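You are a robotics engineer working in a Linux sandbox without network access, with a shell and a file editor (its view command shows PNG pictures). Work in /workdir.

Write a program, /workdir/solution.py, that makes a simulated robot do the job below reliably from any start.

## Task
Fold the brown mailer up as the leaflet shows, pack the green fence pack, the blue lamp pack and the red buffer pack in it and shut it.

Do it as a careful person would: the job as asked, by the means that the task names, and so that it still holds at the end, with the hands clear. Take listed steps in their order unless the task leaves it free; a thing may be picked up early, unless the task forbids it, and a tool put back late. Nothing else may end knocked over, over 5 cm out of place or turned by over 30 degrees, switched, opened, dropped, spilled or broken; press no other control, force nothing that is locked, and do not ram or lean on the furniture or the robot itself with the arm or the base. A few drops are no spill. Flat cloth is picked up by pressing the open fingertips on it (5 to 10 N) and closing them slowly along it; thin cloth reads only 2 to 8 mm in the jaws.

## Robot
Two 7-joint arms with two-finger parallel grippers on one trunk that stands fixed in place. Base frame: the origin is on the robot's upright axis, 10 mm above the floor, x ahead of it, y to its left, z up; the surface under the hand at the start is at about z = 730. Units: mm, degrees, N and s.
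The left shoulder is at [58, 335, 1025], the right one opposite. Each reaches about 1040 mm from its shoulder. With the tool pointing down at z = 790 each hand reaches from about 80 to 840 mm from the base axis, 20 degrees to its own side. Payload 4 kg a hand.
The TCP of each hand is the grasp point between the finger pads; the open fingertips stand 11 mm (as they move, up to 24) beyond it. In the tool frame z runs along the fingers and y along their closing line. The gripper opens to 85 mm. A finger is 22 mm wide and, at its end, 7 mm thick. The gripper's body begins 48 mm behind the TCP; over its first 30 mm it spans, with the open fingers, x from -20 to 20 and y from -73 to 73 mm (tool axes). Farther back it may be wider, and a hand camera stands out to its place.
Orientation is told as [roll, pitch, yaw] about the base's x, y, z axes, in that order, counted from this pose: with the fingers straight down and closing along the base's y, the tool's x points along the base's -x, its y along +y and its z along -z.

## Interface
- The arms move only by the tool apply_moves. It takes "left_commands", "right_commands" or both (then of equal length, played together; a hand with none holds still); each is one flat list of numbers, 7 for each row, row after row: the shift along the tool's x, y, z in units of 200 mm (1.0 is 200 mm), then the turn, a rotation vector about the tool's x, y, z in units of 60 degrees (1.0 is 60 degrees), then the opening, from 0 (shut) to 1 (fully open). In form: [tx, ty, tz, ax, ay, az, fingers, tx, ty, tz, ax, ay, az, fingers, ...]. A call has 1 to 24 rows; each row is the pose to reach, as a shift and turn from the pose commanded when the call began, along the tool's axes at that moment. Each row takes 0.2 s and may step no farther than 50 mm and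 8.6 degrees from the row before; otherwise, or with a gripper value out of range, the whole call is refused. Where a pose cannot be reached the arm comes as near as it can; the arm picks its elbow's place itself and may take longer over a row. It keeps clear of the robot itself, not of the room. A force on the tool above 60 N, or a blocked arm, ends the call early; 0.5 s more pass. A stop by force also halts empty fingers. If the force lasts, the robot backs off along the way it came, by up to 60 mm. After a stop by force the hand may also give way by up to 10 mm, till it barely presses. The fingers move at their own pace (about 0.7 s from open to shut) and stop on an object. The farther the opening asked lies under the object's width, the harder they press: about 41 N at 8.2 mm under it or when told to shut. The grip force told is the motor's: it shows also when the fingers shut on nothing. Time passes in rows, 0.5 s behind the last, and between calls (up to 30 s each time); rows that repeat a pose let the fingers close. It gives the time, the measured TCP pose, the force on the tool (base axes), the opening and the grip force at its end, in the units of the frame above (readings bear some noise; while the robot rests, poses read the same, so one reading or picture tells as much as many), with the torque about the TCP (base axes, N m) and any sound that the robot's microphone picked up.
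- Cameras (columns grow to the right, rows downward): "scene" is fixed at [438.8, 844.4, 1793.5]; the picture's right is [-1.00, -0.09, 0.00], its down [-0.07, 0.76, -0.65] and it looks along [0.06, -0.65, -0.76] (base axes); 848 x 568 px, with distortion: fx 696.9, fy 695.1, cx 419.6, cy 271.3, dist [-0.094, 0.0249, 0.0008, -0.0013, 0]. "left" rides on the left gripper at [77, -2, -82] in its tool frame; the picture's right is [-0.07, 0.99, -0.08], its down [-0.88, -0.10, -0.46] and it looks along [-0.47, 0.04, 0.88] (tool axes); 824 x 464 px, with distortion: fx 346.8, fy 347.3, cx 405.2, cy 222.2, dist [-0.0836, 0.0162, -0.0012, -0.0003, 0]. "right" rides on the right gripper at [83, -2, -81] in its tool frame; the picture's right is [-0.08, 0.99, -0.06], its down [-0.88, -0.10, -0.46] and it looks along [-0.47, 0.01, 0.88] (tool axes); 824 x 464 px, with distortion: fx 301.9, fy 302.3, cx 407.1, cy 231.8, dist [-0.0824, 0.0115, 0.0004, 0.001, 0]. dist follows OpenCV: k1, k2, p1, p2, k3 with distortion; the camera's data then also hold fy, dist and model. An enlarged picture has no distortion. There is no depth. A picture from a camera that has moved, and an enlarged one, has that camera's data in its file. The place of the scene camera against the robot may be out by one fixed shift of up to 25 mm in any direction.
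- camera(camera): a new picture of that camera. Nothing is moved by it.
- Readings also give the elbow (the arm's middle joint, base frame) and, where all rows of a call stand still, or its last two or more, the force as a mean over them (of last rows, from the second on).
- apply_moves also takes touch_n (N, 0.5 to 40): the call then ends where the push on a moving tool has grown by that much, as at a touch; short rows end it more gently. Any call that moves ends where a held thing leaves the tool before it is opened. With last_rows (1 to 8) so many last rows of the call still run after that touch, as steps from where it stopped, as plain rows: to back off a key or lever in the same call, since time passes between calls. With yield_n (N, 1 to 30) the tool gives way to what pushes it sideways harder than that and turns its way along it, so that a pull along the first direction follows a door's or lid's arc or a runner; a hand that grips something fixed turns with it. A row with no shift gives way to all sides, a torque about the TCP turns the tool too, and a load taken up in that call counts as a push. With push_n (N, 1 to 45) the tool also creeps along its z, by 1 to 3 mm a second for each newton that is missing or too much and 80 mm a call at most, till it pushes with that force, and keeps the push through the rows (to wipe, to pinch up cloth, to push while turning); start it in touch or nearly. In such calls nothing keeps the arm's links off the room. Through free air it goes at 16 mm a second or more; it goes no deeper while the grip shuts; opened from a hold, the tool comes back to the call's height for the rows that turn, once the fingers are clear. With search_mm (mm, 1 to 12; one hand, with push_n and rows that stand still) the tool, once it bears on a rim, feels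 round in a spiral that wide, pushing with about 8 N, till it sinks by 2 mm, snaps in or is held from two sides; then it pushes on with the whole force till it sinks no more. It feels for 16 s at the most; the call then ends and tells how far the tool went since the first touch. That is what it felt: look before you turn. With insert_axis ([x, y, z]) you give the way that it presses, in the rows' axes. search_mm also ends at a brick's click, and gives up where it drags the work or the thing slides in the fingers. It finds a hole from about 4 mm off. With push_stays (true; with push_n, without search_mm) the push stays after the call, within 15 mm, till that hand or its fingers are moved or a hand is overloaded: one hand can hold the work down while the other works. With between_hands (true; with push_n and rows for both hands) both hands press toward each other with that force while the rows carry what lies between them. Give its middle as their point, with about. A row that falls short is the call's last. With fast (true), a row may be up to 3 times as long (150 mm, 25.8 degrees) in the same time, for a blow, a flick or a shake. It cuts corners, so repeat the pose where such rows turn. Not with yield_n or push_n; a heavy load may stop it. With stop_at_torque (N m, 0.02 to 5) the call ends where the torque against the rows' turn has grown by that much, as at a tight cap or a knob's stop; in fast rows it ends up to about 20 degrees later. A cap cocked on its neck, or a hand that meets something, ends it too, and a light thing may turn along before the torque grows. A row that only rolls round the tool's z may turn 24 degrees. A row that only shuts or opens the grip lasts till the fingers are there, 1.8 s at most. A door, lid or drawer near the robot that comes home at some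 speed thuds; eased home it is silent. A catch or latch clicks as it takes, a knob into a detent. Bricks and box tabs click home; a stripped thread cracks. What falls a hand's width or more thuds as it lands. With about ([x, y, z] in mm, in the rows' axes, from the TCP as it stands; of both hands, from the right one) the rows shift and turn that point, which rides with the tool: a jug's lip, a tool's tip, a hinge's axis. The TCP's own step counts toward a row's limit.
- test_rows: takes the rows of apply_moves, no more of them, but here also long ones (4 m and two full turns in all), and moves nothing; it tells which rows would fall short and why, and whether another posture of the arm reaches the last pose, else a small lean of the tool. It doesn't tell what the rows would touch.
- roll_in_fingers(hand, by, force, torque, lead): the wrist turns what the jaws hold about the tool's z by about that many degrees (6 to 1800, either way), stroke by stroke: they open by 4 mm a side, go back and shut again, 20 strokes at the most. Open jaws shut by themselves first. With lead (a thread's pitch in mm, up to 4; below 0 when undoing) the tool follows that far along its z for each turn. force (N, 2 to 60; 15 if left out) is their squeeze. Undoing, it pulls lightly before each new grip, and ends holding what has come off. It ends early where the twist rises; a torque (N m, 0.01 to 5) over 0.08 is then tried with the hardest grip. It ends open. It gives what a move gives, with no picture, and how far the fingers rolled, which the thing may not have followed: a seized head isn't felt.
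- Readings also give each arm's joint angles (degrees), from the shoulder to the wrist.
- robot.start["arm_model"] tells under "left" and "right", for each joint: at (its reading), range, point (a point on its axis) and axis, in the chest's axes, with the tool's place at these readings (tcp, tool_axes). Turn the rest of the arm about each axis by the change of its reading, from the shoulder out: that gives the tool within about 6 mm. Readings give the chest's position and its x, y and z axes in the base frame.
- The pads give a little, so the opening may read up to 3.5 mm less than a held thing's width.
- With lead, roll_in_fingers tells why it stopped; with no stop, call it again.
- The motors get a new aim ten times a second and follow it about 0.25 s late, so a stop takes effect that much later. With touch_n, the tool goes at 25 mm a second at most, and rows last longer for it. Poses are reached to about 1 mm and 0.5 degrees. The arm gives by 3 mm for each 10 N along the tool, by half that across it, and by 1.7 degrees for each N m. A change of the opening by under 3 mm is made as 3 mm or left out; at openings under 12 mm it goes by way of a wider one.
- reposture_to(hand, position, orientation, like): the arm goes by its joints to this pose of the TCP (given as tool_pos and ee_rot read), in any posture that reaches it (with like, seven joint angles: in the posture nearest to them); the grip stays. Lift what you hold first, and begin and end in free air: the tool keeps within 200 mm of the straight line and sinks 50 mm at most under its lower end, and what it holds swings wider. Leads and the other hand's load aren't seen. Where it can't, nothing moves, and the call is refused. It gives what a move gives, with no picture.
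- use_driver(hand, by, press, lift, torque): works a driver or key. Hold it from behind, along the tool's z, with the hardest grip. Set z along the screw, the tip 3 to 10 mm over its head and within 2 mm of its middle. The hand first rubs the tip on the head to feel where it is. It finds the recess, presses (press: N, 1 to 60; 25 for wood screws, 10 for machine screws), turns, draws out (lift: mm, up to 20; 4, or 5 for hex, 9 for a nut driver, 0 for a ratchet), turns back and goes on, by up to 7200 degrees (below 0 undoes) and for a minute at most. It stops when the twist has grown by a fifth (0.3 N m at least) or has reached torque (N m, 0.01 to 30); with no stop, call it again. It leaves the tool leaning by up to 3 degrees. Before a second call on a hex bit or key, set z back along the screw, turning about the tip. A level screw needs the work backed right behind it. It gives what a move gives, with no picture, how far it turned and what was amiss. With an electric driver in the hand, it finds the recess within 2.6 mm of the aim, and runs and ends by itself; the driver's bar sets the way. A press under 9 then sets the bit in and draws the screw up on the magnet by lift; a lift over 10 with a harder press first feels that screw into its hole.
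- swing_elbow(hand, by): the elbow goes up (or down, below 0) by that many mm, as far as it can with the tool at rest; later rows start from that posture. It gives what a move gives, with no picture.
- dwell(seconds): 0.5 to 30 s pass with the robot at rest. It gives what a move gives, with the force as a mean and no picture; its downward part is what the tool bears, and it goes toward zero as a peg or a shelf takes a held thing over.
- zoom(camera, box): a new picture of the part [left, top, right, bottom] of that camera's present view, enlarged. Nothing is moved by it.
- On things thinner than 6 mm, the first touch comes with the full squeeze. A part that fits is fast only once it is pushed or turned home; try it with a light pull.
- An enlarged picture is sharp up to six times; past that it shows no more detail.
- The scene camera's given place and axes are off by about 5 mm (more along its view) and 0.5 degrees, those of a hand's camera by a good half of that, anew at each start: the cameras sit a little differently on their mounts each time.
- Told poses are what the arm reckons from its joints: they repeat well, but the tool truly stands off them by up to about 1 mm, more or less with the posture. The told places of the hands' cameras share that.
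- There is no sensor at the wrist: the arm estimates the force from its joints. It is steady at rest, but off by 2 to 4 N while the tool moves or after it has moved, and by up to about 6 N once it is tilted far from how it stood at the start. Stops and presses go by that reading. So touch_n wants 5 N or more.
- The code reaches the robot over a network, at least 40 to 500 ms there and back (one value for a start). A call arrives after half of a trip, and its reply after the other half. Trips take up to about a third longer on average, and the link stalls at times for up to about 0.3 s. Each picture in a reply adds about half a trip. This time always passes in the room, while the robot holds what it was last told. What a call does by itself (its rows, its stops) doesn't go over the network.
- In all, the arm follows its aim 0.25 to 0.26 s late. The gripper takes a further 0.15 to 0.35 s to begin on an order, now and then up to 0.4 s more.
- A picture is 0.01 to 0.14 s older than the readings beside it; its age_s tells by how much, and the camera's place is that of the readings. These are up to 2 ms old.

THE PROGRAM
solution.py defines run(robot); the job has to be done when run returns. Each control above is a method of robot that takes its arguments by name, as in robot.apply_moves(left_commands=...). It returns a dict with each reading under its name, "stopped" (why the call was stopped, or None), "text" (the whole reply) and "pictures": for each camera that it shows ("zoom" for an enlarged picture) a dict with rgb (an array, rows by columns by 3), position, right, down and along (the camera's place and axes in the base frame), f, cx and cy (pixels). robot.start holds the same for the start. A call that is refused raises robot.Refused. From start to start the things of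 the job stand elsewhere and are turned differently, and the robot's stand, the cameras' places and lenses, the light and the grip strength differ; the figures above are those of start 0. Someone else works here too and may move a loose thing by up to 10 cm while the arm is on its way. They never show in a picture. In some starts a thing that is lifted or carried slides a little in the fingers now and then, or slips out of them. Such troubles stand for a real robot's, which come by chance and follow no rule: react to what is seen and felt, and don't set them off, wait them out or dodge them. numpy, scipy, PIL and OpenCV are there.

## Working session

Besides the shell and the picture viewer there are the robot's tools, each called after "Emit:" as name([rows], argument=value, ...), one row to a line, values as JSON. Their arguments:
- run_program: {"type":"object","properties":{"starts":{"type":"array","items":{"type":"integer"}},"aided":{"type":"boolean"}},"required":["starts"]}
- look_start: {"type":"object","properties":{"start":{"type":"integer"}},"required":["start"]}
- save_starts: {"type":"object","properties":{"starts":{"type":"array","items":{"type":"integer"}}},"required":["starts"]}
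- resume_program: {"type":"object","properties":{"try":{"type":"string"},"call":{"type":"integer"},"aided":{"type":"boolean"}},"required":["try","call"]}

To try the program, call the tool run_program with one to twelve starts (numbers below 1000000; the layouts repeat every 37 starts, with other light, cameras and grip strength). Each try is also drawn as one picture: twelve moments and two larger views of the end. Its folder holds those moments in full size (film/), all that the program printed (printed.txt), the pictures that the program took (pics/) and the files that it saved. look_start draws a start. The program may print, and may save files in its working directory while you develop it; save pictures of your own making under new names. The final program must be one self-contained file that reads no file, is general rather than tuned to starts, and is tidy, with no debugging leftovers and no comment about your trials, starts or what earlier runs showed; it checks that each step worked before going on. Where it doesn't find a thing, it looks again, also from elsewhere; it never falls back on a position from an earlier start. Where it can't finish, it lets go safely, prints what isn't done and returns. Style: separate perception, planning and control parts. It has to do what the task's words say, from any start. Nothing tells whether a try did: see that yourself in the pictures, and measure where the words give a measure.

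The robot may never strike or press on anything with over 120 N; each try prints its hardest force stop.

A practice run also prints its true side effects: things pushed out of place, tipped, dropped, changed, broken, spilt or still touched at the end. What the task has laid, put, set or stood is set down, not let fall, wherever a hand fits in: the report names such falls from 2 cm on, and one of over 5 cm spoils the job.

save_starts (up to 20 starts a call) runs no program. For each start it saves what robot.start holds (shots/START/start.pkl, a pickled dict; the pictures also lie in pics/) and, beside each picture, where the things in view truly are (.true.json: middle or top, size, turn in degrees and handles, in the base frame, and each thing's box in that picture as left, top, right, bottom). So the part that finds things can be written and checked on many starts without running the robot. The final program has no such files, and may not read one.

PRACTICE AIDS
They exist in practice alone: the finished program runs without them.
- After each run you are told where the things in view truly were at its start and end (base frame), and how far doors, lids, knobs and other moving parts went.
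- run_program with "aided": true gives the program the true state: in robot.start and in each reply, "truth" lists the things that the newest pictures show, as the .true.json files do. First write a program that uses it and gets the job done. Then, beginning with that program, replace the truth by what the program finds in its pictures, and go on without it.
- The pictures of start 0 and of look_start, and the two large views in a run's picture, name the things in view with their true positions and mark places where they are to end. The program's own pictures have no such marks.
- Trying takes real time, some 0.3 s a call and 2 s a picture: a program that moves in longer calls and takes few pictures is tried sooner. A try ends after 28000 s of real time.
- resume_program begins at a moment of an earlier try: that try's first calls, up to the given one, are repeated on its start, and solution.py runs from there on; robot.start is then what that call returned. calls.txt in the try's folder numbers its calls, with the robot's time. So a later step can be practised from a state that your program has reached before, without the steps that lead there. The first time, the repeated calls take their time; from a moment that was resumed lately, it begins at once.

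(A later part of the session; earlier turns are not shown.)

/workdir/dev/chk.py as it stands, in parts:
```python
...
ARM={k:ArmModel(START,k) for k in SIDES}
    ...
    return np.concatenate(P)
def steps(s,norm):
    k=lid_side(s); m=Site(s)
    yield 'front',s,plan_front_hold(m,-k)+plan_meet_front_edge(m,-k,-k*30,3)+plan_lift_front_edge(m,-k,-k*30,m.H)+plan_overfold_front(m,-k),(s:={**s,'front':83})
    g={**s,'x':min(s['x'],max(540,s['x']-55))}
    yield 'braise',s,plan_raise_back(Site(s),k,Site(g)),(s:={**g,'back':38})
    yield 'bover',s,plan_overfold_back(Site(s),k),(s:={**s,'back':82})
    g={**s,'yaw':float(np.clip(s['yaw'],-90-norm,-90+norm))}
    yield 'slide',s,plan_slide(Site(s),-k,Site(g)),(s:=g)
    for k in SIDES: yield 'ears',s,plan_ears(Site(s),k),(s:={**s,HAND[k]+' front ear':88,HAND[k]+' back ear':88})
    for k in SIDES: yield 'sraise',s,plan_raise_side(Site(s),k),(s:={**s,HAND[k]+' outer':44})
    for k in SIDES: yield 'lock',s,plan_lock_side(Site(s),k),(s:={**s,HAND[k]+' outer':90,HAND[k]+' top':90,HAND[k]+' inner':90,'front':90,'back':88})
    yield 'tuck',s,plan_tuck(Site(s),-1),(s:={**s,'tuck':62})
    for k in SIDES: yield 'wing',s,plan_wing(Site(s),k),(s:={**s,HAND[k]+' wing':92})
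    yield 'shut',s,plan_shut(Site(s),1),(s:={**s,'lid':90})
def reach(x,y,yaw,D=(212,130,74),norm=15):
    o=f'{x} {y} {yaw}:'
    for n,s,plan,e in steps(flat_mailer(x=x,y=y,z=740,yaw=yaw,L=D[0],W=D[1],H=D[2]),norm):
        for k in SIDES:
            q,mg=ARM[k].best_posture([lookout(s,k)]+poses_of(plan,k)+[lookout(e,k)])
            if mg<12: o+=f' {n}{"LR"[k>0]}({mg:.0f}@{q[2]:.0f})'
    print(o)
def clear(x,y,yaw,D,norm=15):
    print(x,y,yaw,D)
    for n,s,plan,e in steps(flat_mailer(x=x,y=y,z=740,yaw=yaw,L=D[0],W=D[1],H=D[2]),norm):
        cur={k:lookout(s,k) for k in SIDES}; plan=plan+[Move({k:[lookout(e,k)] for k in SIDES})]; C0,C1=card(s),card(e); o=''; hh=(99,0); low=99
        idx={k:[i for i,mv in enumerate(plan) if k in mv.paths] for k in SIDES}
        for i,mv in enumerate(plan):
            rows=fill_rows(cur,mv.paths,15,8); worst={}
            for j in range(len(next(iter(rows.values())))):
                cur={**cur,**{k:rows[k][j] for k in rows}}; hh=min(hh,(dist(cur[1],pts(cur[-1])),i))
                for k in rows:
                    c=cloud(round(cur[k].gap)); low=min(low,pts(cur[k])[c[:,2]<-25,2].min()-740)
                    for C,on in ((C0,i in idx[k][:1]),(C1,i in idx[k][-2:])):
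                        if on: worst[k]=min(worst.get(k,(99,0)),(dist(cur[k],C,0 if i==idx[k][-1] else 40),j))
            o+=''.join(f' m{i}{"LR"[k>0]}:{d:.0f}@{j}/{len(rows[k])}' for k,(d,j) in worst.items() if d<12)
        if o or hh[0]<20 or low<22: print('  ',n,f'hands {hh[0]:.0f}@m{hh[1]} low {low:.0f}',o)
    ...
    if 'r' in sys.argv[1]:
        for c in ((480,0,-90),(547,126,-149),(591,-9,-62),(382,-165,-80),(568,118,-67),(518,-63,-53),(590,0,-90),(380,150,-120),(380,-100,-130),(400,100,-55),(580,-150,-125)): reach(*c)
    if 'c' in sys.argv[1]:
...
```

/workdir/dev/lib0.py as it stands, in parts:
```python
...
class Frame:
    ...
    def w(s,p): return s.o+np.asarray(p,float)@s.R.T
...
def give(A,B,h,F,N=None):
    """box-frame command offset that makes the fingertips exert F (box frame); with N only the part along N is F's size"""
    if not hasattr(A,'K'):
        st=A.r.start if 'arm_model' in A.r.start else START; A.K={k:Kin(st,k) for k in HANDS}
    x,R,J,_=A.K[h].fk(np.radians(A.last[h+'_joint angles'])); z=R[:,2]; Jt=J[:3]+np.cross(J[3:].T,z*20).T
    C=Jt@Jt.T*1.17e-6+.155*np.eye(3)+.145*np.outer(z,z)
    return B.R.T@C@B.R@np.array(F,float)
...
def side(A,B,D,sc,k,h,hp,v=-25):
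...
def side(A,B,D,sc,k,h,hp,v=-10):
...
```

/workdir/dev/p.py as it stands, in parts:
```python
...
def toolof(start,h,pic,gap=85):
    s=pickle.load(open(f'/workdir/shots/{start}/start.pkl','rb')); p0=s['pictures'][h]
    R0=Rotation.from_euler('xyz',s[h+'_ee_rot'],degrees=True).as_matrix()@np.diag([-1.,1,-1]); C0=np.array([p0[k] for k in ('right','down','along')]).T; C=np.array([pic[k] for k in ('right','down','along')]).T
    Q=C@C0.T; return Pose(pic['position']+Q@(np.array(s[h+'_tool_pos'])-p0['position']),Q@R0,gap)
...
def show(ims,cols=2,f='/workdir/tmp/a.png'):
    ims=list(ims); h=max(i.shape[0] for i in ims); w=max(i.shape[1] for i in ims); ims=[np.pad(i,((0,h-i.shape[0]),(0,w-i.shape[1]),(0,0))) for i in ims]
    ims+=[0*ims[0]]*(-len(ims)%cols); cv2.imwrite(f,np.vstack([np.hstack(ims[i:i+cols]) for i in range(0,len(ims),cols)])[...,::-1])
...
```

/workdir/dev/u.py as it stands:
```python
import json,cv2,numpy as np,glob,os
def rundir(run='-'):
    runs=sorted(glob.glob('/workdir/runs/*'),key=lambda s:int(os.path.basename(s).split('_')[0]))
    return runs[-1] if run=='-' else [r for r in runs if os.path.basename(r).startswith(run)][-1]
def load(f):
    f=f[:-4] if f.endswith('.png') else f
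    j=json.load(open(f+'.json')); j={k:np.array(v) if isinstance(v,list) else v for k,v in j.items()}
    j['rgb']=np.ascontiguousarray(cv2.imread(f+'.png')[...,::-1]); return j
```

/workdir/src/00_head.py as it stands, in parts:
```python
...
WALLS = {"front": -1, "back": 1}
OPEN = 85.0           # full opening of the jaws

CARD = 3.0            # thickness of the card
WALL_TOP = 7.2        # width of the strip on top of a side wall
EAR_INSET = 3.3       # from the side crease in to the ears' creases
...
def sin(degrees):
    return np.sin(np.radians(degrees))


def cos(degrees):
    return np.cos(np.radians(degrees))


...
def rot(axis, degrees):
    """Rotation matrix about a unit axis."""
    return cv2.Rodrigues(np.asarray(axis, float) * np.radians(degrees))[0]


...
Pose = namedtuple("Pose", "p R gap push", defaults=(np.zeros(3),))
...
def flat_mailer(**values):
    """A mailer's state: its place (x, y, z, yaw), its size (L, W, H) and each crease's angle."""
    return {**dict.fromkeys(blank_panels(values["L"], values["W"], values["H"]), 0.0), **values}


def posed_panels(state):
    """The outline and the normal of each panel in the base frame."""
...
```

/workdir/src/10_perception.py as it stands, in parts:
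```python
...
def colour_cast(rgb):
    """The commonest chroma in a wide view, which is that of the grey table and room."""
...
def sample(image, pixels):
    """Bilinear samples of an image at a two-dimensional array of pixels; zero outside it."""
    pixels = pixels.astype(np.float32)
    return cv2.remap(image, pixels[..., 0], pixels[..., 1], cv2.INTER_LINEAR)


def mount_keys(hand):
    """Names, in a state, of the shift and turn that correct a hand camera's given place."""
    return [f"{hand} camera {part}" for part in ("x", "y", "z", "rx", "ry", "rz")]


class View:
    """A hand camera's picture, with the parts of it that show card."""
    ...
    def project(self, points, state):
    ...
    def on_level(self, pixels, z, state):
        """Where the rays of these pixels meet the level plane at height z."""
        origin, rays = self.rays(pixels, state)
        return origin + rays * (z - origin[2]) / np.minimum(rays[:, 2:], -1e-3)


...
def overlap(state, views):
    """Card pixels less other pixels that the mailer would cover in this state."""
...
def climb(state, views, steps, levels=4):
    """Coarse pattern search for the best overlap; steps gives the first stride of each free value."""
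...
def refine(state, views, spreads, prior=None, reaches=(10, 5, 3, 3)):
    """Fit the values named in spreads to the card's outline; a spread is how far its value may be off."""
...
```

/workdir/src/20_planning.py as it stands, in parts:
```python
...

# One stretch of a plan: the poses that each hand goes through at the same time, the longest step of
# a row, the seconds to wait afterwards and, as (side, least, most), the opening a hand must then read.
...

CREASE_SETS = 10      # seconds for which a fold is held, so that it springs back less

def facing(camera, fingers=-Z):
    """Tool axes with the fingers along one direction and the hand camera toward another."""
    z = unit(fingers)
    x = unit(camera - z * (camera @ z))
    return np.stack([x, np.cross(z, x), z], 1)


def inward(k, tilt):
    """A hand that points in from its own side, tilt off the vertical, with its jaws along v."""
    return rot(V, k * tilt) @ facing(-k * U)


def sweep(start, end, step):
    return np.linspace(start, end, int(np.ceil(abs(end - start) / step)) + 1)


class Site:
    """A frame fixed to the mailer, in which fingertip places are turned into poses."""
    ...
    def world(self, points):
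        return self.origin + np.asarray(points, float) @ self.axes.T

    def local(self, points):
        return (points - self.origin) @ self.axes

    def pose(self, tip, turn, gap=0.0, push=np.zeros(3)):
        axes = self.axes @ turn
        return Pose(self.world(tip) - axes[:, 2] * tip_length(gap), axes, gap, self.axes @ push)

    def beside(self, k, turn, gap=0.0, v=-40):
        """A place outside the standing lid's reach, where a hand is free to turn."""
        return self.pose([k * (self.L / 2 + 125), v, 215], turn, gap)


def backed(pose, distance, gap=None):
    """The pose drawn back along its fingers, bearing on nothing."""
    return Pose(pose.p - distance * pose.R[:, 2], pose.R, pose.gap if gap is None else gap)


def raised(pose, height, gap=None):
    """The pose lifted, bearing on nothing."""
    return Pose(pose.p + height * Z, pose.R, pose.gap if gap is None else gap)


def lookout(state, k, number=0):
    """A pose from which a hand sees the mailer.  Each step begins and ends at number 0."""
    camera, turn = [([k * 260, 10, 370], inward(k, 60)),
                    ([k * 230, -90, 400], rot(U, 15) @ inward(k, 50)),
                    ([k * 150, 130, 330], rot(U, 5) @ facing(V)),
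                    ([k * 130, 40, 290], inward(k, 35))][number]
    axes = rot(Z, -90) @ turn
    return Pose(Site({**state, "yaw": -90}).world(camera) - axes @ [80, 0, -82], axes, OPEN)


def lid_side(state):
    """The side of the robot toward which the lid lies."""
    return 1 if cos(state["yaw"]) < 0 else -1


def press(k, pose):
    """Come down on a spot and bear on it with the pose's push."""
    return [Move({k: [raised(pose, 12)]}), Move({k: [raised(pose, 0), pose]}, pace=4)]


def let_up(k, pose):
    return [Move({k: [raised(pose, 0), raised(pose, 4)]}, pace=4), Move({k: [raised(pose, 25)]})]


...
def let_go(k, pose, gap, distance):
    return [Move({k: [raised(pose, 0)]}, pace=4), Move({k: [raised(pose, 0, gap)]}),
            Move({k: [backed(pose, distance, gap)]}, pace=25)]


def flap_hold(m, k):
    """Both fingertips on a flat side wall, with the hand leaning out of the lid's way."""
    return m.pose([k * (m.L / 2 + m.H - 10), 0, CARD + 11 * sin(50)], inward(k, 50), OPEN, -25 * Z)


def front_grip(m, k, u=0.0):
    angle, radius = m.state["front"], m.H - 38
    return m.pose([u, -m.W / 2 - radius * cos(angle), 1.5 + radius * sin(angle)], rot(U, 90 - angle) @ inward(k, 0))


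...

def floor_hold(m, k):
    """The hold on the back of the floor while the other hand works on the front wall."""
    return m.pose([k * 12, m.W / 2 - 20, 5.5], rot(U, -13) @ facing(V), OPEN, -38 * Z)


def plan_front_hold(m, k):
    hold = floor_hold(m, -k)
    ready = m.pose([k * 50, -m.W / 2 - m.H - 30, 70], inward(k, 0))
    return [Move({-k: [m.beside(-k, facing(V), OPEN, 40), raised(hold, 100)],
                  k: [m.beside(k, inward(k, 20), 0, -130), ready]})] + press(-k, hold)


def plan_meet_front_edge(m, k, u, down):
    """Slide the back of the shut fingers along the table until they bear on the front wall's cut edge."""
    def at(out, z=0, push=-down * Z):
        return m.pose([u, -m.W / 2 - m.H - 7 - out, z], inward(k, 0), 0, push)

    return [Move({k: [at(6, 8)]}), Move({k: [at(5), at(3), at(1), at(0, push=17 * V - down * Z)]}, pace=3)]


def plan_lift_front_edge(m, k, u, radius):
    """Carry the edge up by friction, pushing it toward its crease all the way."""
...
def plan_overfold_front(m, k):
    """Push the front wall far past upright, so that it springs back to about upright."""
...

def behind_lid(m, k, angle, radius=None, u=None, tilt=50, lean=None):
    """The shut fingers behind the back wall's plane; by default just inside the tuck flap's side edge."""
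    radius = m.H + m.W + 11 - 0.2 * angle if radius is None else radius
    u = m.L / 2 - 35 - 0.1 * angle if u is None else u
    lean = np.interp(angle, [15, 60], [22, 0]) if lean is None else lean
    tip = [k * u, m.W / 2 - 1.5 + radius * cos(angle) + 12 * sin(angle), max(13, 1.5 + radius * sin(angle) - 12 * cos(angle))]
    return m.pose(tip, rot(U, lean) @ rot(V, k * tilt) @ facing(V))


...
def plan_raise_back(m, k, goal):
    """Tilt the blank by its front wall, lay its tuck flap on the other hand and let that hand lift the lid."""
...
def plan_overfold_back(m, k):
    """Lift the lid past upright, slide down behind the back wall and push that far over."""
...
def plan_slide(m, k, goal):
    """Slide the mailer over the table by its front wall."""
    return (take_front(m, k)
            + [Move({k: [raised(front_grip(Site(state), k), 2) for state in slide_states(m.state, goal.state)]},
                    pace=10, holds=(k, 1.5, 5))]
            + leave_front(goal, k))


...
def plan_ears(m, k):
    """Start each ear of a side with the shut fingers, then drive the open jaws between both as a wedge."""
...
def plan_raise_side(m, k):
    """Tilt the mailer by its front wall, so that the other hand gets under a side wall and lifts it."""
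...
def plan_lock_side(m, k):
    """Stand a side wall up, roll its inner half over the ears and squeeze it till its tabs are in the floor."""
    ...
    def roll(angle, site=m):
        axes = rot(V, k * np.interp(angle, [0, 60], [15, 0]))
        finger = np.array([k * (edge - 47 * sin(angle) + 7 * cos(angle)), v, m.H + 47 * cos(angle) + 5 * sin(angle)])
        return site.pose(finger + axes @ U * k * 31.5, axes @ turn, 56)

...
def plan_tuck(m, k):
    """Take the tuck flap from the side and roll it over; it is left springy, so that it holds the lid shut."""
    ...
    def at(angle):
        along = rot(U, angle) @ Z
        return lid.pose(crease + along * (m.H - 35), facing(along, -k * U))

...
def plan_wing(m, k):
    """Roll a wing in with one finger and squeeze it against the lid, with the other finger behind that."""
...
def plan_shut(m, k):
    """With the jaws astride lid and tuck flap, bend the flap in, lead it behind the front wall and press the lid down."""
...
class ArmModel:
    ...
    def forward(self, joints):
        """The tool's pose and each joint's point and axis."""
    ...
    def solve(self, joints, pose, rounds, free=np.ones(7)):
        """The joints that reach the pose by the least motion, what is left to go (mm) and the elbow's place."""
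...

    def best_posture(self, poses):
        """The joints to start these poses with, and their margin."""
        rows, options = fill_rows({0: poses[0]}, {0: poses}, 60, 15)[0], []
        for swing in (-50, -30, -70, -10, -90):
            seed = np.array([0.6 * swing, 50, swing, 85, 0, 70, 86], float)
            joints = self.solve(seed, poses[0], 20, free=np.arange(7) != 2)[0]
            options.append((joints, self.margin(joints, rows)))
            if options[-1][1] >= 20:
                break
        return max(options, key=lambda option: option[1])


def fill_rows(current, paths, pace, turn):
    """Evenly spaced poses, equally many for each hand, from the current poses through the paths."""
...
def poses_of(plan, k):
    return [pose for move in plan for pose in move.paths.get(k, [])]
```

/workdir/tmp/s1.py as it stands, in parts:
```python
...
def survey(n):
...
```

```bash
cd /workdir && python3 - <<'X'
import re
s=open('dev/chk.py').read()
a=s.index('def steps('); b=s.index('def clear(')
s=s[:a]+'''def steps(s,norm):
    k=lid_side(s); m=Site(s)
    yield 'front',s,plan_front_hold(m,-k)+plan_meet_front_edge(m,-k,-k*30,3)+plan_lift_front_edge(m,-k,-k*30,m.H)+plan_overfold_front(m,-k),(s:={**s,'front':83})
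    g={**s,'x':min(s['x'],max(540,s['x']-55))}
    yield 'braise',s,plan_raise_back(Site(s),k,Site(g)),(s:={**g,'back':38})
    yield 'bover',s,plan_overfold_back(Site(s),k),(s:={**s,'back':82})
    g={**s,'yaw':-90,'x':np.clip(s['x'],470,520)}
    yield 'slide',s,plan_slide(Site(s),-k,Site(g)),(s:=g)
    for k in SIDES: yield 'ears',s,plan_ears(Site(s),k),(s:={**s,HAND[k]+' front ear':88,HAND[k]+' back ear':88})
    for k in SIDES: yield 'sraise',s,plan_raise_side(Site(s),k),(s:={**s,HAND[k]+' outer':44})
    if abs(s['y'])>1: return
    for k in SIDES: yield 'lock',s,plan_lock_side(Site(s),k),(s:={**s,HAND[k]+' outer':90,HAND[k]+' top':90,HAND[k]+' inner':90,'front':90,'back':88})
    yield 'tuck',s,plan_tuck(Site(s),-1),(s:={**s,'tuck':62})
    for k in SIDES: yield 'wing',s,plan_wing(Site(s),k),(s:={**s,HAND[k]+' wing':92})
    yield 'shut',s,plan_shut(Site(s),1),(s:={**s,'lid':90})
def why(arm,q,plan,k,first,last):
    cur=first; worst=(99,)
    for i,mv in enumerate(plan+[Move({k:[last]})]):
        if k not in mv.paths: continue
        rows=fill_rows({k:cur},{k:mv.paths[k]},60,15)[k]; cur=rows[-1]
        for j,p in enumerate(rows):
            q,miss,el=arm.solve(q,p,3); m=[*np.minimum(q-arm.limits[:,0],arm.limits[:,1]-q),26-10*miss,(-k*el[1]-80)/5,(el[2]-950)/8]
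            worst=min(worst,(min(m),'1234567mez'[int(np.argmin(m))],i,j,len(rows)))
    return '%.0f q%s m%d:%d/%d'%worst
def reach(x,y,yaw,D=(212,130,74),norm=15):
    o=f'{x} {y} {yaw}:'
    for n,s,plan,e in steps(flat_mailer(x=x,y=y,z=740,yaw=yaw,L=D[0],W=D[1],H=D[2]),norm):
        for k in SIDES:
            q,mg=ARM[k].best_posture([lookout(s,k)]+poses_of(plan,k)+[lookout(e,k)])
            if mg<12: o+=f' {n}{"LR"[k>0]}({why(ARM[k],q,plan,k,lookout(s,k),lookout(e,k))}@{q[2]:.0f})'
    print(o)
'''+s[b:]
open('dev/chk.py','w').write(s)
X
time python3 dev/chk.py r
python3 - <<'X'
import json,glob
for n in range(20):
    T={}
    for f in glob.glob(f'/workdir/shots/{n}/pics/*.true.json'):
        j=json.load(open(f)); j=j if isinstance(j,list) else j.get('things',j.get('truth'))
        for t in j: T[t['name']]=t
    m=T.get('brown mailer')
    print(n,m and ([int(x) for x in m['centre'][:2]],int(m['yaw'])),*[(k[0],*[int(x) for x in t['centre'][:2]],int(t['yaw'])%180) for k,t in T.items() if k.endswith('pack')])
X
```

```text
480 0 -90: lockL(9 q7 m3:10/19@-70) lockR(9 q7 m4:10/19@-70) tuckL(-10 q7 m8:0/7@-70)
547 126 -149: frontL(-266 qm m0:4/10@-30) frontR(-18 qm m13:5/11@-90) braiseL(-436 qm m0:4/10@-30) braiseR(-6 q4 m18:0/9@-90) boverL(-984 qm m4:0/2@-50) boverR(-8 q4 m6:0/9@-70) slideL(-366 qm m0:4/10@-30)
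591 -9 -62:
382 -165 -80: frontL(2 qm m13:3/8@-90) frontR(-5 q4 m4:0/4@-90) braiseR(-119 qm m6:0/1@-90) boverL(3 qm m2:23/30@-10) slideR(6 q4 m2:0/1@-90) sraiseL(12 qe m10:0/1@-90)
568 118 -67:
518 -63 -53: boverL(11 qm m3:8/16@-90)
590 0 -90: frontL(1 qm m12:2/7@-50) lockL(10 q7 m3:10/19@-70) lockR(10 q7 m4:10/19@-70) tuckL(-10 q7 m8:0/7@-70)
380 150 -120: frontL(-2 q4 m4:0/4@-90) frontR(-18 qe m10:0/2@-90) braiseL(-80 qm m6:0/1@-70) braiseR(-1 q4 m18:0/8@-90) boverR(-2 q4 m2:6/31@-30) slideL(6 q4 m2:0/1@-90)
380 -100 -130: frontR(-3 q3 m2:0/2@-90) braiseL(7 qe m15:0/2@-90) braiseR(4 q4 m13:15/16@-50) boverR(-38 qm m2:24/31@-30)
400 100 -55: braiseL(11 qm m14:4/13@-50) braiseR(8 qe m15:0/2@-90) boverL(-8 qm m3:6/15@-10)
580 -150 -125: boverL(-59 qm m6:0/5@-70)
0 ([479, -8], -121) ('g', 364, -362, 77) ('b', 425, 328, 102) ('r', 541, 294, 77)
1 ([547, 126], -149) ('g', 471, 398, 137) ('b', 534, -269, 99) ('r', 347, 400, 105)
2 ([591, -9], -62) ('g', 460, 345, 111) ('b', 565, -351, 95) ('r', 542, 359, 111)
3 ([484, 88], -114) ('g', 464, 444, 107) ('b', 439, -224, 81) ('r', 326, 451, 113)
4 ([386, -65], -79) ('g', 320, 275, 98) ('b', 390, 289, 101) ('r', 333, -420, 116)
5 ([404, -86], -95) ('g', 350, -455, 107) ('b', 286, 231, 119) ('r', 393, 263, 100)
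6 ([467, 24], -61) ('g', 367, 396, 112) ('b', 469, -359, 128) ('r', 451, 396, 106)
7 ([537, 90], -95) ('g', 451, -294, 73) ('b', 543, 454, 119) ('r', 421, 430, 99)
8 ([447, 47], -96) ('g', 403, 382, 103) ('b', 432, -298, 89) ('r', 292, 401, 97)
9 ([433, -39], -85) ('g', 469, 331, 71) ('b', 371, 307, 68) ('r', 390, -352, 83)
10 ([469, -114], -95) ('g', 470, 225, 74) ('b', 583, 239, 94) ('r', 343, -458, 50)
11 ([568, 118], -67) ('g', 554, -185, 104) ('b', 413, 470, 97) ('r', 550, 428, 128)
12 ([528, -101], -81) ('g', 407, -437, 92) ('b', 450, 268, 82) ('r', 560, 218, 90)
13 ([536, -72], -105) ('g', 547, 315, 76) ('b', 646, 261, 110) ('r', 414, -382, 43)
14 ([518, -63], -53) ('g', 470, 298, 96) ('b', 502, -393, 109) ('r', 384, 255, 77)
15 ([508, -9], -111) ('g', 467, -374, 99) ('b', 510, 301, 68) ('r', 408, 262, 72)
16 ([549, 49], -76) ('g', 419, 350, 84) ('b', 500, 401, 96) ('r', 514, -265, 76)
17 ([382, -165], -80) ('g', 392, 198, 43) ('b', 318, -463, 86) ('r', 503, 160, 79)
18 ([437, -91], -95) ('g', 337, 229, 94) ('b', 434, -432, 95) ('r', 431, 244, 124)
19 ([515, -13], -103) ('g', 534, -325, 155) ('b', 382, 306, 89) ('r', 464, 337, 92)
real	0m13.494s
user	0m13.596s
sys	0m0.056s
```

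```bash
cd /workdir && cat > tmp/w.py <<'X'
import sys; sys.path.insert(0,'dev')
from chk import *
x,y,yaw=map(float,sys.argv[1:4]); name=sys.argv[4]; k=int(sys.argv[5])
for n,s,plan,e in steps(flat_mailer(x=x,y=y,z=740,yaw=yaw,L=212,W=130,H=74),15):
    if n!=name: continue
    arm=ARM[k]
    for swing in (-10,-30,-50,-70,-90):
        q=arm.solve(np.array([.6*swing,50,swing,85,0,70,86.]),lookout(s,k),20,free=np.arange(7)!=2)[0]
        print(swing,q.astype(int),why(arm,q,plan,k,lookout(s,k),lookout(e,k)))
        if swing==int(sys.argv[6]):
            cur=lookout(s,k)
            for i,mv in enumerate(plan):
                if k not in mv.paths: continue
                for p in fill_rows({k:cur},{k:mv.paths[k]},30,8)[k]: q,miss,el=arm.solve(q,p,5); cur=p
                print('   ',i,q.astype(int),round(miss),(cur.p-310*cur.R[:,2]).astype(int))
    break
X
python3 tmp/w.py 382 -165 -80 braise 1 -50
```

```text
-10 [-51  35 -10  98 -35  92 144] -180 qm m6:0/1
-30 [-64  38 -30  97 -28  87 135] -171 qm m6:0/1
-50 [-75  45 -50  97 -18  81 123] -160 qm m6:0/1
    0 [ -2  15 -43 134  27  31  36] 0 [ 265 -185 1178]
    1 [ 16  26 -22 139  51  16  13] 0 [ 273 -184 1108]
    2 [ 16  26 -22 139  51  16  13] 0 [ 273 -184 1108]
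    3 [-29  23 -57 138  29  20  48] 0 [ 287 -265 1153]
    6 [ 19  25 -19 139  48  15  17] 0 [ 273 -184 1108]
    7 [ 19  25 -19 139  48  15  17] 0 [ 273 -184 1108]
    8 [ 19  25 -19 139  48  15  17] 0 [ 273 -184 1108]
    9 [  1  16 -39 135  29  28  34] 0 [ 266 -185 1168]
    10 [ 32  16  -1 136  25  14 -48] 0 [ 275 -183 1149]
    11 [ 46  33  18 140  33  -7 -56] 0 [ 282 -182 1068]
    12 [ 48  36  20 140  32 -10 -56] 0 [ 282 -182 1056]
    15 [ 47  35  19 140  33  -9 -56] 0 [ 282 -182 1060]
    16 [ 45  30  15 139  34  -3 -57] 0 [ 282 -182 1081]
    17 [-26   9 -16 112   3  58  18] 0 [ 382 -399 1276]
-70 [-82  56 -70  96  -4  77 106] -152 qm m6:0/1
-90 [-84  72 -90  96  12  78  85] -119 qm m6:0/1
```

```bash
cd /workdir && python3 - <<'X'
s=open('src/20_planning.py').read()
def sub(a,b,n=1):
    global s
    assert s.count(a)>=1,a
    s=s.replace(a,b) if n==0 else s.replace(a,b,n)
def between(a,b,new):
    global s
    i=s.index(a); j=s.index(b,i); s=s[:i]+new+s[j:]
between('# One stretch of a plan','CREASE_SETS','''# One stretch of a plan.  paths: the poses that the hands go through together, by side.  pace: the
# longest step of a row.  wait: seconds to stay at the end.  holds: (side, least, most), the opening
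# that a hand must then read.  touch: the force that ends it early.  anchors: whether the rest of the
# plan is shifted by as much as the hand ends off its last pose.
Move = namedtuple("Move", "paths pace wait holds touch anchors", defaults=(45, 0, None, None, False))

''')
between('    def beside(self','def backed','''    def square(self):
        """The same place with the axes of a mailer that squarely faces the robot."""
        return Site(self.state, self.origin, rot(Z, SQUARE))

    def beside(self, k, turn, gap=0.0, v=-40):
        """A place outside the standing lid's reach, where a hand is free to turn."""
        return self.pose(self.local(self.square().world([k * (self.L / 2 + 125), v, 215])), turn, gap)


''')
between('def lookout(','def lid_side','''def lookout(state, k, number=0):
    """A pose from which a hand sees the mailer (0 to 3) or the table beside it (4 to 6).

    Each step begins and ends at number 0.
    """
    camera, turn = [([k * 260, 10, 370], inward(k, 60)),
                    ([k * 230, -90, 400], rot(U, 15) @ inward(k, 50)),
                    ([k * 150, 130, 330], rot(U, 5) @ facing(V)),
                    ([k * 130, 40, 290], inward(k, 35)),
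                    ([k * 370, -20, 380], inward(k, 28)),
                    ([k * 300, 50, 430], inward(k, 35)),
                    ([k * 460, -40, 400], inward(k, 35))][number]
    square = Site(state).square()
    return Pose(square.world(camera) - square.axes @ turn @ CAMERA, square.axes @ turn, OPEN)


''')
between('def flap_hold','def front_grip','''def flap_hold(m, k):
    """Both fingertips on a flat side wall, with the hand leaning out of the lid's way."""
    askew = m.state["yaw"] - SQUARE
    tip = [k * (m.L / 2 + m.H - 10 + 40 * abs(sin(askew))), 0, CARD + 11 * sin(50)]
    return m.pose(tip, rot(Z, -askew) @ inward(k, 50), OPEN, -25 * Z)


''')
between('def floor_hold','def behind_lid','''def lift_front_edge(m, k, attempt):
    """Bear on the front wall's cut edge with the back of the shut fingers and carry it up by friction."""
    u, down = [(30, 3), (55, 0), (10, 4), (45, 2)][attempt % 4]
    start = m.state["front"] if m.state["front"] > 4 else 0

    def at(angle, out=0, z=0, push=(0, 0, 0)):
        radius = m.H + out
        return m.pose([k * u, -m.W / 2 - 6.5 - radius * cos(angle), radius * sin(angle) + z - min(start, 2)],
                      inward(k, 0), 0, rot(U, -angle) @ push)

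    plan = [Move({k: [at(start, 14, 25)]})]
    if not start:
        plan = [Move({k: [at(0, -18, 12)]}), Move({k: [at(0, -18, CARD, -15 * Z)]}, pace=2, touch=6, anchors=True),
                Move({k: [at(0, -18, 8), at(0, 6, 8)]}, pace=8)]
    meet = [at(start, out, push=-down * Z) for out in (5, 3, 1)] + [at(start, push=17 * V - down * Z)]
    angles = [start + more for more in (0, 2, 5, 9, 14)] + list(sweep(start + 20, 90, 7))
    up = [at(angle, push=(0, 17, 7 * min(1, (angle - start) / 19))) for angle in angles]
    return plan + [Move({k: meet}, pace=3, anchors=True), Move({k: up}, wait=3),
                   Move({k: [at(83), at(76, 2), at(72, 6), at(72, 20)]}, pace=8), Move({k: [at(40, 30)]})]


def plan_front(m, k, attempt):
    """Raise the front wall and push it far past upright, so that it springs back to about upright."""
    def at(angle, out=0):
        radius, drop = np.interp(angle, [60, 90], [m.H, m.H - 12]), np.interp(angle, [60, 90], [12, 0])
        clear = np.interp(angle, [90, 120], [14, 7]) + out
        return m.pose([k * 58, -m.W / 2 - radius * cos(angle) - clear, 2.5 + radius * sin(angle) - drop], inward(k, 0))

    hold = m.pose([-k * 16, m.W / 2 - 20, 5.5], rot(U, -13) @ facing(V), OPEN, -38 * Z)
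    aside = {-k: [m.beside(-k, facing(V), OPEN, 40)], k: [m.beside(k, inward(k, 20), 0, -70)]}
    return ([Move(aside), Move({-k: [raised(hold, 100)], k: [raised(at(35, 12), 60)]})] + press(-k, hold)
            + (lift_front_edge(m, k, attempt) if m.state["front"] < 42 else [])
            + [Move({k: [at(35, 12)] + [at(angle) for angle in sweep(35, 146, 10)]}, wait=CREASE_SETS),
               Move({k: [at(angle) for angle in sweep(135, 70, 13)] + [raised(at(70, 10), 60)]})]
            + let_up(-k, hold) + [Move({-k: [raised(hold, 110)]}), Move(aside)])


''')
sub('''    def best_posture(self, poses):''','''    def give(self, joints, push):
        """How far past a thing the hand must be sent to bear on it with this push."""
        tool, points, axes = self.forward(joints)
        fingers = tool.R[:, 2]
        levers = np.cross(axes, tool.p + 20 * fingers - points)
        return (1.17e-6 * levers.T @ levers + 0.155 * np.eye(3) + 0.145 * np.outer(fingers, fingers)) @ push

    def best_posture(self, poses):''')
sub("return lid.pose(crease + along * (m.H - 35), facing(along, -k * U))","return lid.pose(crease + along * (m.H - 35), facing(along, -k * U - TILT * along))")
open('src/20_planning.py','w').write(s)
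s=open('src/00_head.py').read()
sub('''OPEN = 85.0           # full opening of the jaws
''','''OPEN = 85.0           # full opening of the jaws
CAMERA = np.array([80, 0, -82])   # about where a hand camera sits in the tool frame
SQUARE = -90          # yaw of a mailer whose front wall faces the robot
''')
open('src/00_head.py','w').write(s)
s=open('dev/chk.py').read()
sub("plan_front_hold(m,-k)+plan_meet_front_edge(m,-k,-k*30,3)+plan_lift_front_edge(m,-k,-k*30,m.H)+plan_overfold_front(m,-k)","plan_front(m,-k,0)")
sub("k=lid_side(s); m=Site(s)","k=lid_side(s)*(1 if norm>0 else -1); m=Site(s)")
sub("(580,-150,-125)): reach(*c)","(580,-150,-125)): reach(*c); reach(*c,norm=-1)")
open('dev/chk.py','w').write(s)
X
cat > tmp/w2.py <<'X'
import sys; sys.path.insert(0,'dev')
import p
from chk import *
for t in (-.4,0,.4,.8,1.2):
  p.TILT=t; o=''
  for x,y in ((470,0),(530,0),(480,100),(480,-100)):
    s=flat_mailer(x=x,y=y,z=740,yaw=-90,L=212,W=130,H=74,back=88); plan=plan_tuck(Site(s),-1); k=-1
    q,mg=ARM[k].best_posture([lookout(s,k)]+poses_of(plan,k)+[lookout(s,k)]); o+=f' ({why(ARM[k],q,plan,k,lookout(s,k),lookout(s,k))}@{q[2]:.0f})'
  print(t,o)
X
python3 tmp/w2.py
```

```text
-0.4  (-13 q7 m7:15/16@-70) (-15 q7 m7:15/16@-70) (-14 q7 m7:15/16@-70) (-12 q7 m7:15/16@-70)
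0  (-10 q7 m8:0/7@-70) (-10 q7 m8:0/7@-70) (-11 q7 m8:0/7@-70) (-7 q7 m8:0/7@-70)
0.4  (-10 qz m8:0/7@-70) (-12 qz m7:15/16@-70) (-13 qz m7:15/16@-70) (15 qz m11:2/3@-90)
0.8  (1 q4 m8:3/7@-70) (10 qz m8:0/7@-70) (6 q4 m8:3/7@-90) (-1 q4 m11:2/3@-70)
1.2  (-7 q4 m11:2/3@-70) (1 q4 m11:2/3@-70) (-5 q4 m8:3/7@-70) (-5 q4 m11:2/3@-50)
```

```bash
cd /workdir && cat > dev/ed.py <<'X'
class F:
    def __init__(s,f): s.f=f if '/' in f else __import__('glob').glob(f'/workdir/src/{f}*')[0]; s.s=open(s.f).read()
    def __enter__(s): return s
    def __exit__(s,t,*a):
        if t is None: open(s.f,'w').write(s.s)
    def sub(s,a,b,n=1):
        assert s.s.count(a)==n or (n==0 and a in s.s),(s.s.count(a),a); s.s=s.s.replace(a,b)
    def between(s,a,b,new):
        i=s.s.index(a); j=s.s.index(b,i+1) if b else len(s.s); s.s=s.s[:i]+new+s.s[j:]
X
python3 - <<'X'
import sys; sys.path.insert(0,'/workdir/dev')
from ed import F
with F('20') as f:
    f.sub("facing(along, -k * U - TILT * along))","facing(-along, -k * U - TILT * along))")
    f.sub("[Move({k: [backed(at(start), 110, 50)]})] + pinch","[Move({k: [aside, backed(at(start), 100, 50)]})] + pinch")
    f.sub('''    start = m.state["tuck"]
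''','''    start, aside = m.state["tuck"], raised(m.beside(k, facing(V, -k * U - 0.5 * Z), 50, 30), 60)
''')
    f.sub("let_go(k, at(60), 40, 140) + leave_wall","let_go(k, at(60), 40, 100) + [Move({k: [aside]})] + leave_wall")
X
python3 tmp/w2.py
```

```text
-0.4  (16 qz m11:1/2@-70) (10 qz m11:1/2@-70) (8 qz m11:1/2@-90) (18 qz m4:13/14@-50)
0  (26 qm m11:1/2@-50) (26 qm m4:7/14@-50) (23 qz m8:0/7@-70) (26 qm m4:7/14@-50)
0.4  (17 q4 m8:3/7@-70) (24 qm m12:0/3@-50) (23 q4 m8:3/7@-50) (16 q4 m11:1/2@-50)
0.8  (0 q4 m8:3/7@-70) (11 q4 m7:12/16@-50) (6 q4 m8:3/7@-70) (2 q4 m11:1/2@-90)
1.2  (-7 q4 m8:3/7@-90) (4 q4 m11:1/2@-90) (-6 q4 m8:3/7@-50) (-2 q4 m11:1/2@-70)
```

```bash
cd /workdir && sed -i 's/TILT \* along/0.35 * along/' src/20_planning.py && cat > tmp/k1.py <<'X'
import sys; sys.path.insert(0,'dev'); sys.path.insert(0,'tmp')
from p import *
ims=[]
for n in (2,4,10,13):
    d=f'runs/045_start{n}'; fs=sorted(glob.glob(d+'/pics/*t.png')); cast={}
    T0,T,o,yaw,L,W,H,zs=pickle.load(open(d+'/T.pkl','rb'))
    for f in fs[2:4]: cast[f[:-4].split('_')[-1]]=colour_cast(load(f)['rgb'])
    for f,name in zip(fs[-3:],('green fence pack','blue lamp pack','red buffer pack')):
        h=f[:-4].split('_')[-1]; pic=load(f); v=View(h,pic,cast[h],toolof(n,h,pic)); t=T[name]
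        g=np.stack(np.meshgrid(np.linspace(-.48,.48,30),np.linspace(-.48,.48,30),[.5]),-1).reshape(-1,3)*t['size']@rot(Z,t['yaw']).T+t['centre']
        px=v.project(g,{})[None]; w=sample(v.warm,px)[0]; gr=sample(v.green,px)[0]; m=np.hypot(w,gr)>np.percentile(np.hypot(w,gr),65)
        print(n,name[:5],np.round([np.median(w[m]),np.median(gr[m])],2).tolist(),sample(v.rgb,px)[0][m].mean(0),'card',np.round([np.median(v.warm[v.card>.9]),np.median(v.green[v.card>.9])],2).tolist())
        if n in (4,13): ims.append(cv2.resize(pic['rgb'],None,fx=.6,fy=.6,interpolation=cv2.INTER_AREA))
show(ims,3)
X
python3 tmp/k1.py | sed 's/\(\.[0-9][0-9]\)[0-9]*/\1/g'
```

```text
2 green [-0.25, 0.33] [61.8 94.3 79.4] card [0.27, 0.00]
2 blue  [-0.62, -0.10] [ 97.7 115.5 168.7] card [0.25, 0.02]
2 red b [0.73, -0.28] [138.   65.2  61.9] card [0.27, 0.00]
4 green [-0.37, 0.50] [ 51.9 103.8  72.9] card [0.31, 0.00]
4 blue  [-1.13, -0.02] [ 52.8  85.8 142.4] card [0.31, 0.00]
4 red b [1.12, -0.36] [154.8  59.9  44. ] card [0.28, 0.00]
10 green [-0.28, 0.34] [ 68.3 122.8  92.1] card [0.31, 0.03]
10 blue  [-0.93, -0.07] [ 63.2 100.5 155.8] card [0.33, 0.03]
10 red b [0.75, -0.33] [135.4  62.1  61. ] card [0.31, 0.05]
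13 green [-0.31, 0.47] [ 53.9 101.7  75.9] card [0.30, 0.02]
13 blue  [-1.02, -0.00] [ 46.5  77.4 132. ] card [0.28, 0.02]
13 red b [0.70, -0.25] [147.4  77.   68.4] card [0.28, 0.02]
```

View /workdir/tmp/a.png

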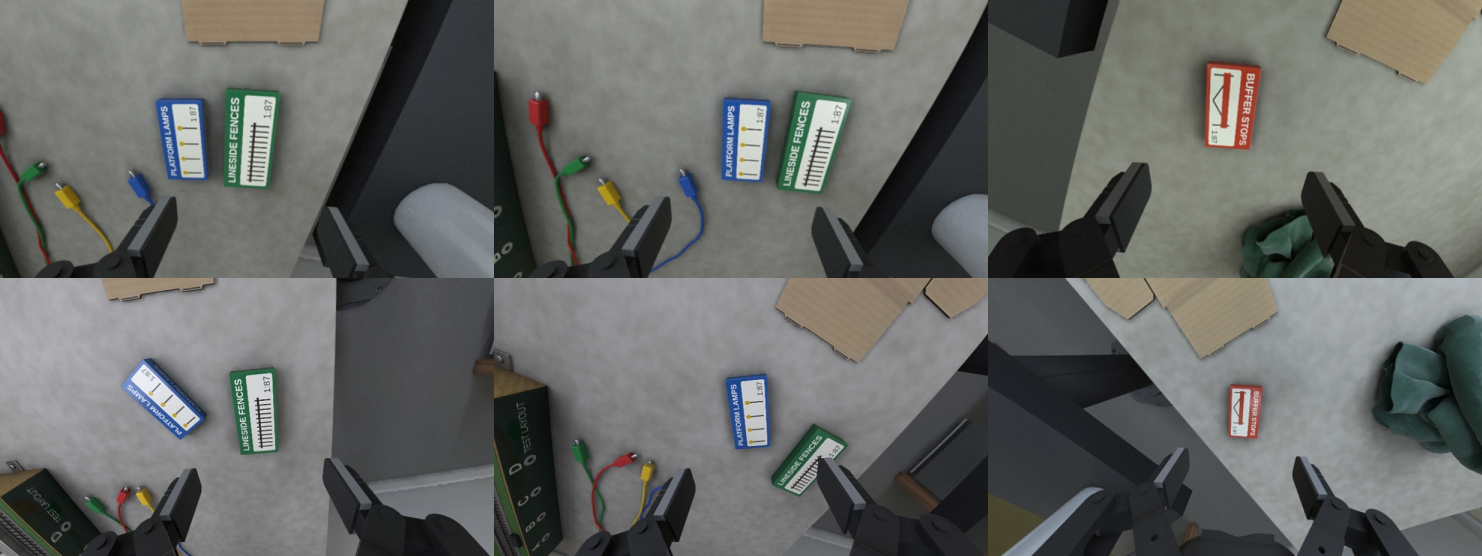

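```bash
cd /workdir && cat > src/11_perception.py <<'X'

def measure_blank(state, views):
    """Place and size of the flat blank, and with them the errors in the cameras' given places."""
    spreads = {"x": 50, "y": 50, "z": 10, "yaw": 20, "L": 12, "W": 8, "H": 8}
    state = refine(state, views, spreads, reaches=(20, 12, 8))
    for hand in HAND.values():
        spreads.update(zip(mount_keys(hand), (3, 3, 5, 0.3, 0.3, 0.3)))
        state.update(dict.fromkeys(mount_keys(hand), 0.0))
    return refine(state, views, spreads)


def track(before, expected, views):
    """The mailer's state after a step that should have led to the expected values."""
    prior = {**before, **expected}
    folds = [key for key in expected if key not in PLACE and "ear" not in key]
    state = max((climb(one, views, PLACE, levels=3) for one in (prior, before)), key=lambda one: overlap(one, views))
    state = climb(state, views, {**PLACE, **dict.fromkeys(folds, 16)}, levels=3)
    spreads = {**PLACE, **dict.fromkeys(folds, 15)}
    spreads.update({key: 6 for key in posed_panels(state) if state[key] and key not in folds and "ear" not in key})
    return refine(state, views, spreads, prior)


PLACE = {"x": 8, "y": 8, "yaw": 4}
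PACK_COLOURS = {"green": (-0.3, 0.42), "blue": (-0.95, -0.05), "red": (0.8, -0.3)}
Pack = namedtuple("Pack", "x y yaw length width height")


def pack_corners(pack, level):
    cube = np.array([[x, y, z] for z in (0, 1) for x, y in ((-0.5, -0.5), (0.5, -0.5), (0.5, 0.5), (-0.5, 0.5))])
    return cube * pack[3:] @ rot(Z, pack.yaw).T + [pack.x, pack.y, level]


def colour_blobs(view, colour, level):
    """Outlines of the patches of a pack's colour, with their labels filled in and thin things left out."""
    hue = np.array(PACK_COLOURS[colour])
    along = (view.warm * hue[0] + view.green * hue[1]) / (hue @ hue)
    across = (view.green * hue[0] - view.warm * hue[1]) / (hue @ hue)
    mask = ((along > 0.33) & (np.abs(across) < 0.45 * along) & (view.card < 0.5)).astype(np.uint8)
    mask = cv2.morphologyEx(mask, cv2.MORPH_CLOSE, np.ones((5, 5)))
    cv2.drawContours(mask, cv2.findContours(mask, cv2.RETR_EXTERNAL, cv2.CHAIN_APPROX_NONE)[0], -1, 1, cv2.FILLED)
    thin = int(12 * view.focal[0] / (view.origin[2] - level)) * 2 + 1
    body = cv2.morphologyEx(mask, cv2.MORPH_OPEN, cv2.getStructuringElement(cv2.MORPH_ELLIPSE, (thin, thin)))
    mask &= cv2.dilate(body, np.ones((5, 5)))
    return [outline[:, 0] for outline in cv2.findContours(mask, cv2.RETR_EXTERNAL, cv2.CHAIN_APPROX_NONE)[0]]


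def fit_pack(view, outline, level, state):
    """The flat cuboid whose picture has this outline, and the share of the outline that it explains."""
    (x, y), sides, yaw = cv2.minAreaRect(view.on_level(outline, level + 10, state)[:, :2].astype(np.float32))

    def misfit(values):
        pixels = view.project(pack_corners(Pack(*values), level), state)
        hull = pixels[cv2.convexHull(pixels.astype(np.float32), returnPoints=False).ravel()]
        normals = (np.roll(hull, -1, 0) - hull)[:, ::-1] * [1, -1]
        normals /= np.linalg.norm(normals, axis=1, keepdims=True) + 1e-9
        return np.r_[(outline @ normals.T - (hull * normals).sum(1)).max(1), 3 * (values[5] - PACK_HEIGHT)]

    guess = [x, y, yaw + 90 * (sides[0] < sides[1]), max(sides), min(sides), PACK_HEIGHT]
    fit = least_squares(misfit, guess, loss="soft_l1", max_nfev=30)
    return Pack(*fit.x), np.mean(np.abs(fit.fun) < 2)


def find_pack(view, colour, level, state):
    """The pack of this colour that lies in view at this level, or None."""
    fits = [fit_pack(view, outline, level, state) for outline in colour_blobs(view, colour, level)]
    fits = [(share, pack) for pack, share in fits if share > 0.65 and 62 < pack.length < 135 and 35 < pack.width < 65]
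    return max(fits, default=(0, None))[1]


def clutter(view, state):
    """Points (x, y) of the table on which coloured things other than card lie."""
    coloured = (np.hypot(view.warm, 2 * view.green) > 0.55) & (view.card < 0.5) & (view.rgb.max(2) > 50)
    coloured = cv2.morphologyEx((coloured * view.clear).astype(np.uint8), cv2.MORPH_OPEN, np.ones((3, 3)))
    pixels = np.argwhere(coloured[::2, ::2])[:, ::-1] * 2
    return view.on_level(pixels, state["z"] + 10, state)[:, :2] if len(pixels) else np.zeros((0, 2))

X
python3 - <<'X'
import sys; sys.path.insert(0,'/workdir/dev')
from ed import F
with F('00') as f:
    f.sub("from scipy.spatial","from scipy.optimize import least_squares\nfrom scipy.spatial")
    f.sub("EAR_SHORT = 4.3       # an ear ends this far from the middle of its side\n","EAR_SHORT = 4.3       # an ear ends this far from the middle of its side\nPACK_HEIGHT = 16.5    # about how thick a pack is\n")
X
cat > tmp/k2.py <<'X'
import sys; sys.path.insert(0,'dev'); sys.path.insert(0,'tmp')
from p import *
from s1 import survey
for n in (2,4,10,13):
    s,views,_,_,cast=survey(n)
    d=f'runs/045_start{n}'; fs=sorted(glob.glob(d+'/pics/*t.png'))
    T0,T,o,yaw,L,W,H,zs=pickle.load(open(d+'/T.pkl','rb'))
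    for f,name in zip(fs[-3:],('green fence pack','blue lamp pack','red buffer pack')):
        h=f[:-4].split('_')[-1]; pic=load(f); v=View(h,pic,cast[h],toolof(n,h,pic)); t=T[name]; t0=time.time()
        k=find_pack(v,name.split()[0],s['z'],s)
        e=k and np.array(k)-[*t['centre'][:2],t['yaw'],*t['size']]
        if k: e[2]=(e[2]+90)%180-90
        print(n,name[:5],e,[round(fit_pack(v,o,s['z'],s)[1],2) for o in colour_blobs(v,name.split()[0],s['z'])],round(time.time()-t0,2))
X
python3 tmp/k2.py
```

```text
2 green [-1.1  0.7  0.   0.8  1.3 -1.5] [np.float64(0.47), np.float64(0.99)] 0.09
2 blue  [-0.5 -0.7  0.6 -0.6  0.7  0.6] [np.float64(0.97)] 0.05
2 red b [-0.8  0.  -0.3 -0.2  1.7  1.6] [np.float64(1.0)] 0.04
4 green [ 0.3 -0.9 -0.2 -2.   0.3  0.6] [np.float64(0.97)] 0.05
4 blue  [ 0.2 -0.8  0.2 -2.3  0.2  1.6] [np.float64(0.98)] 0.05
4 red b [ 0.2 -0.5 -0.5 -0.7  0.2  1.6] [np.float64(0.96)] 0.06
10 green [-0.3  1.  -0.1 -0.6  0.5 -1.5] [np.float64(0.19), np.float64(1.0)] 0.08
10 blue  [-0.   1.  -0.5 -1.   0.4  0.5] [np.float64(1.0)] 0.05
10 red b [ 0.   0.3  0.1 -1.1  0.6  0.6] [np.float64(0.99)] 0.05
13 green [ 0.2 -0.2 -0.1 -0.8  0.4 -1.5] [np.float64(0.65), np.float64(0.99)] 0.06
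13 blue  [ 0.8 -0.1 -0.  -0.9  0.4 -0.4] [np.float64(0.99)] 0.05
13 red b [-0.   0.2  0.4 -1.   0.3  1.6] [np.float64(1.0)] 0.04
```

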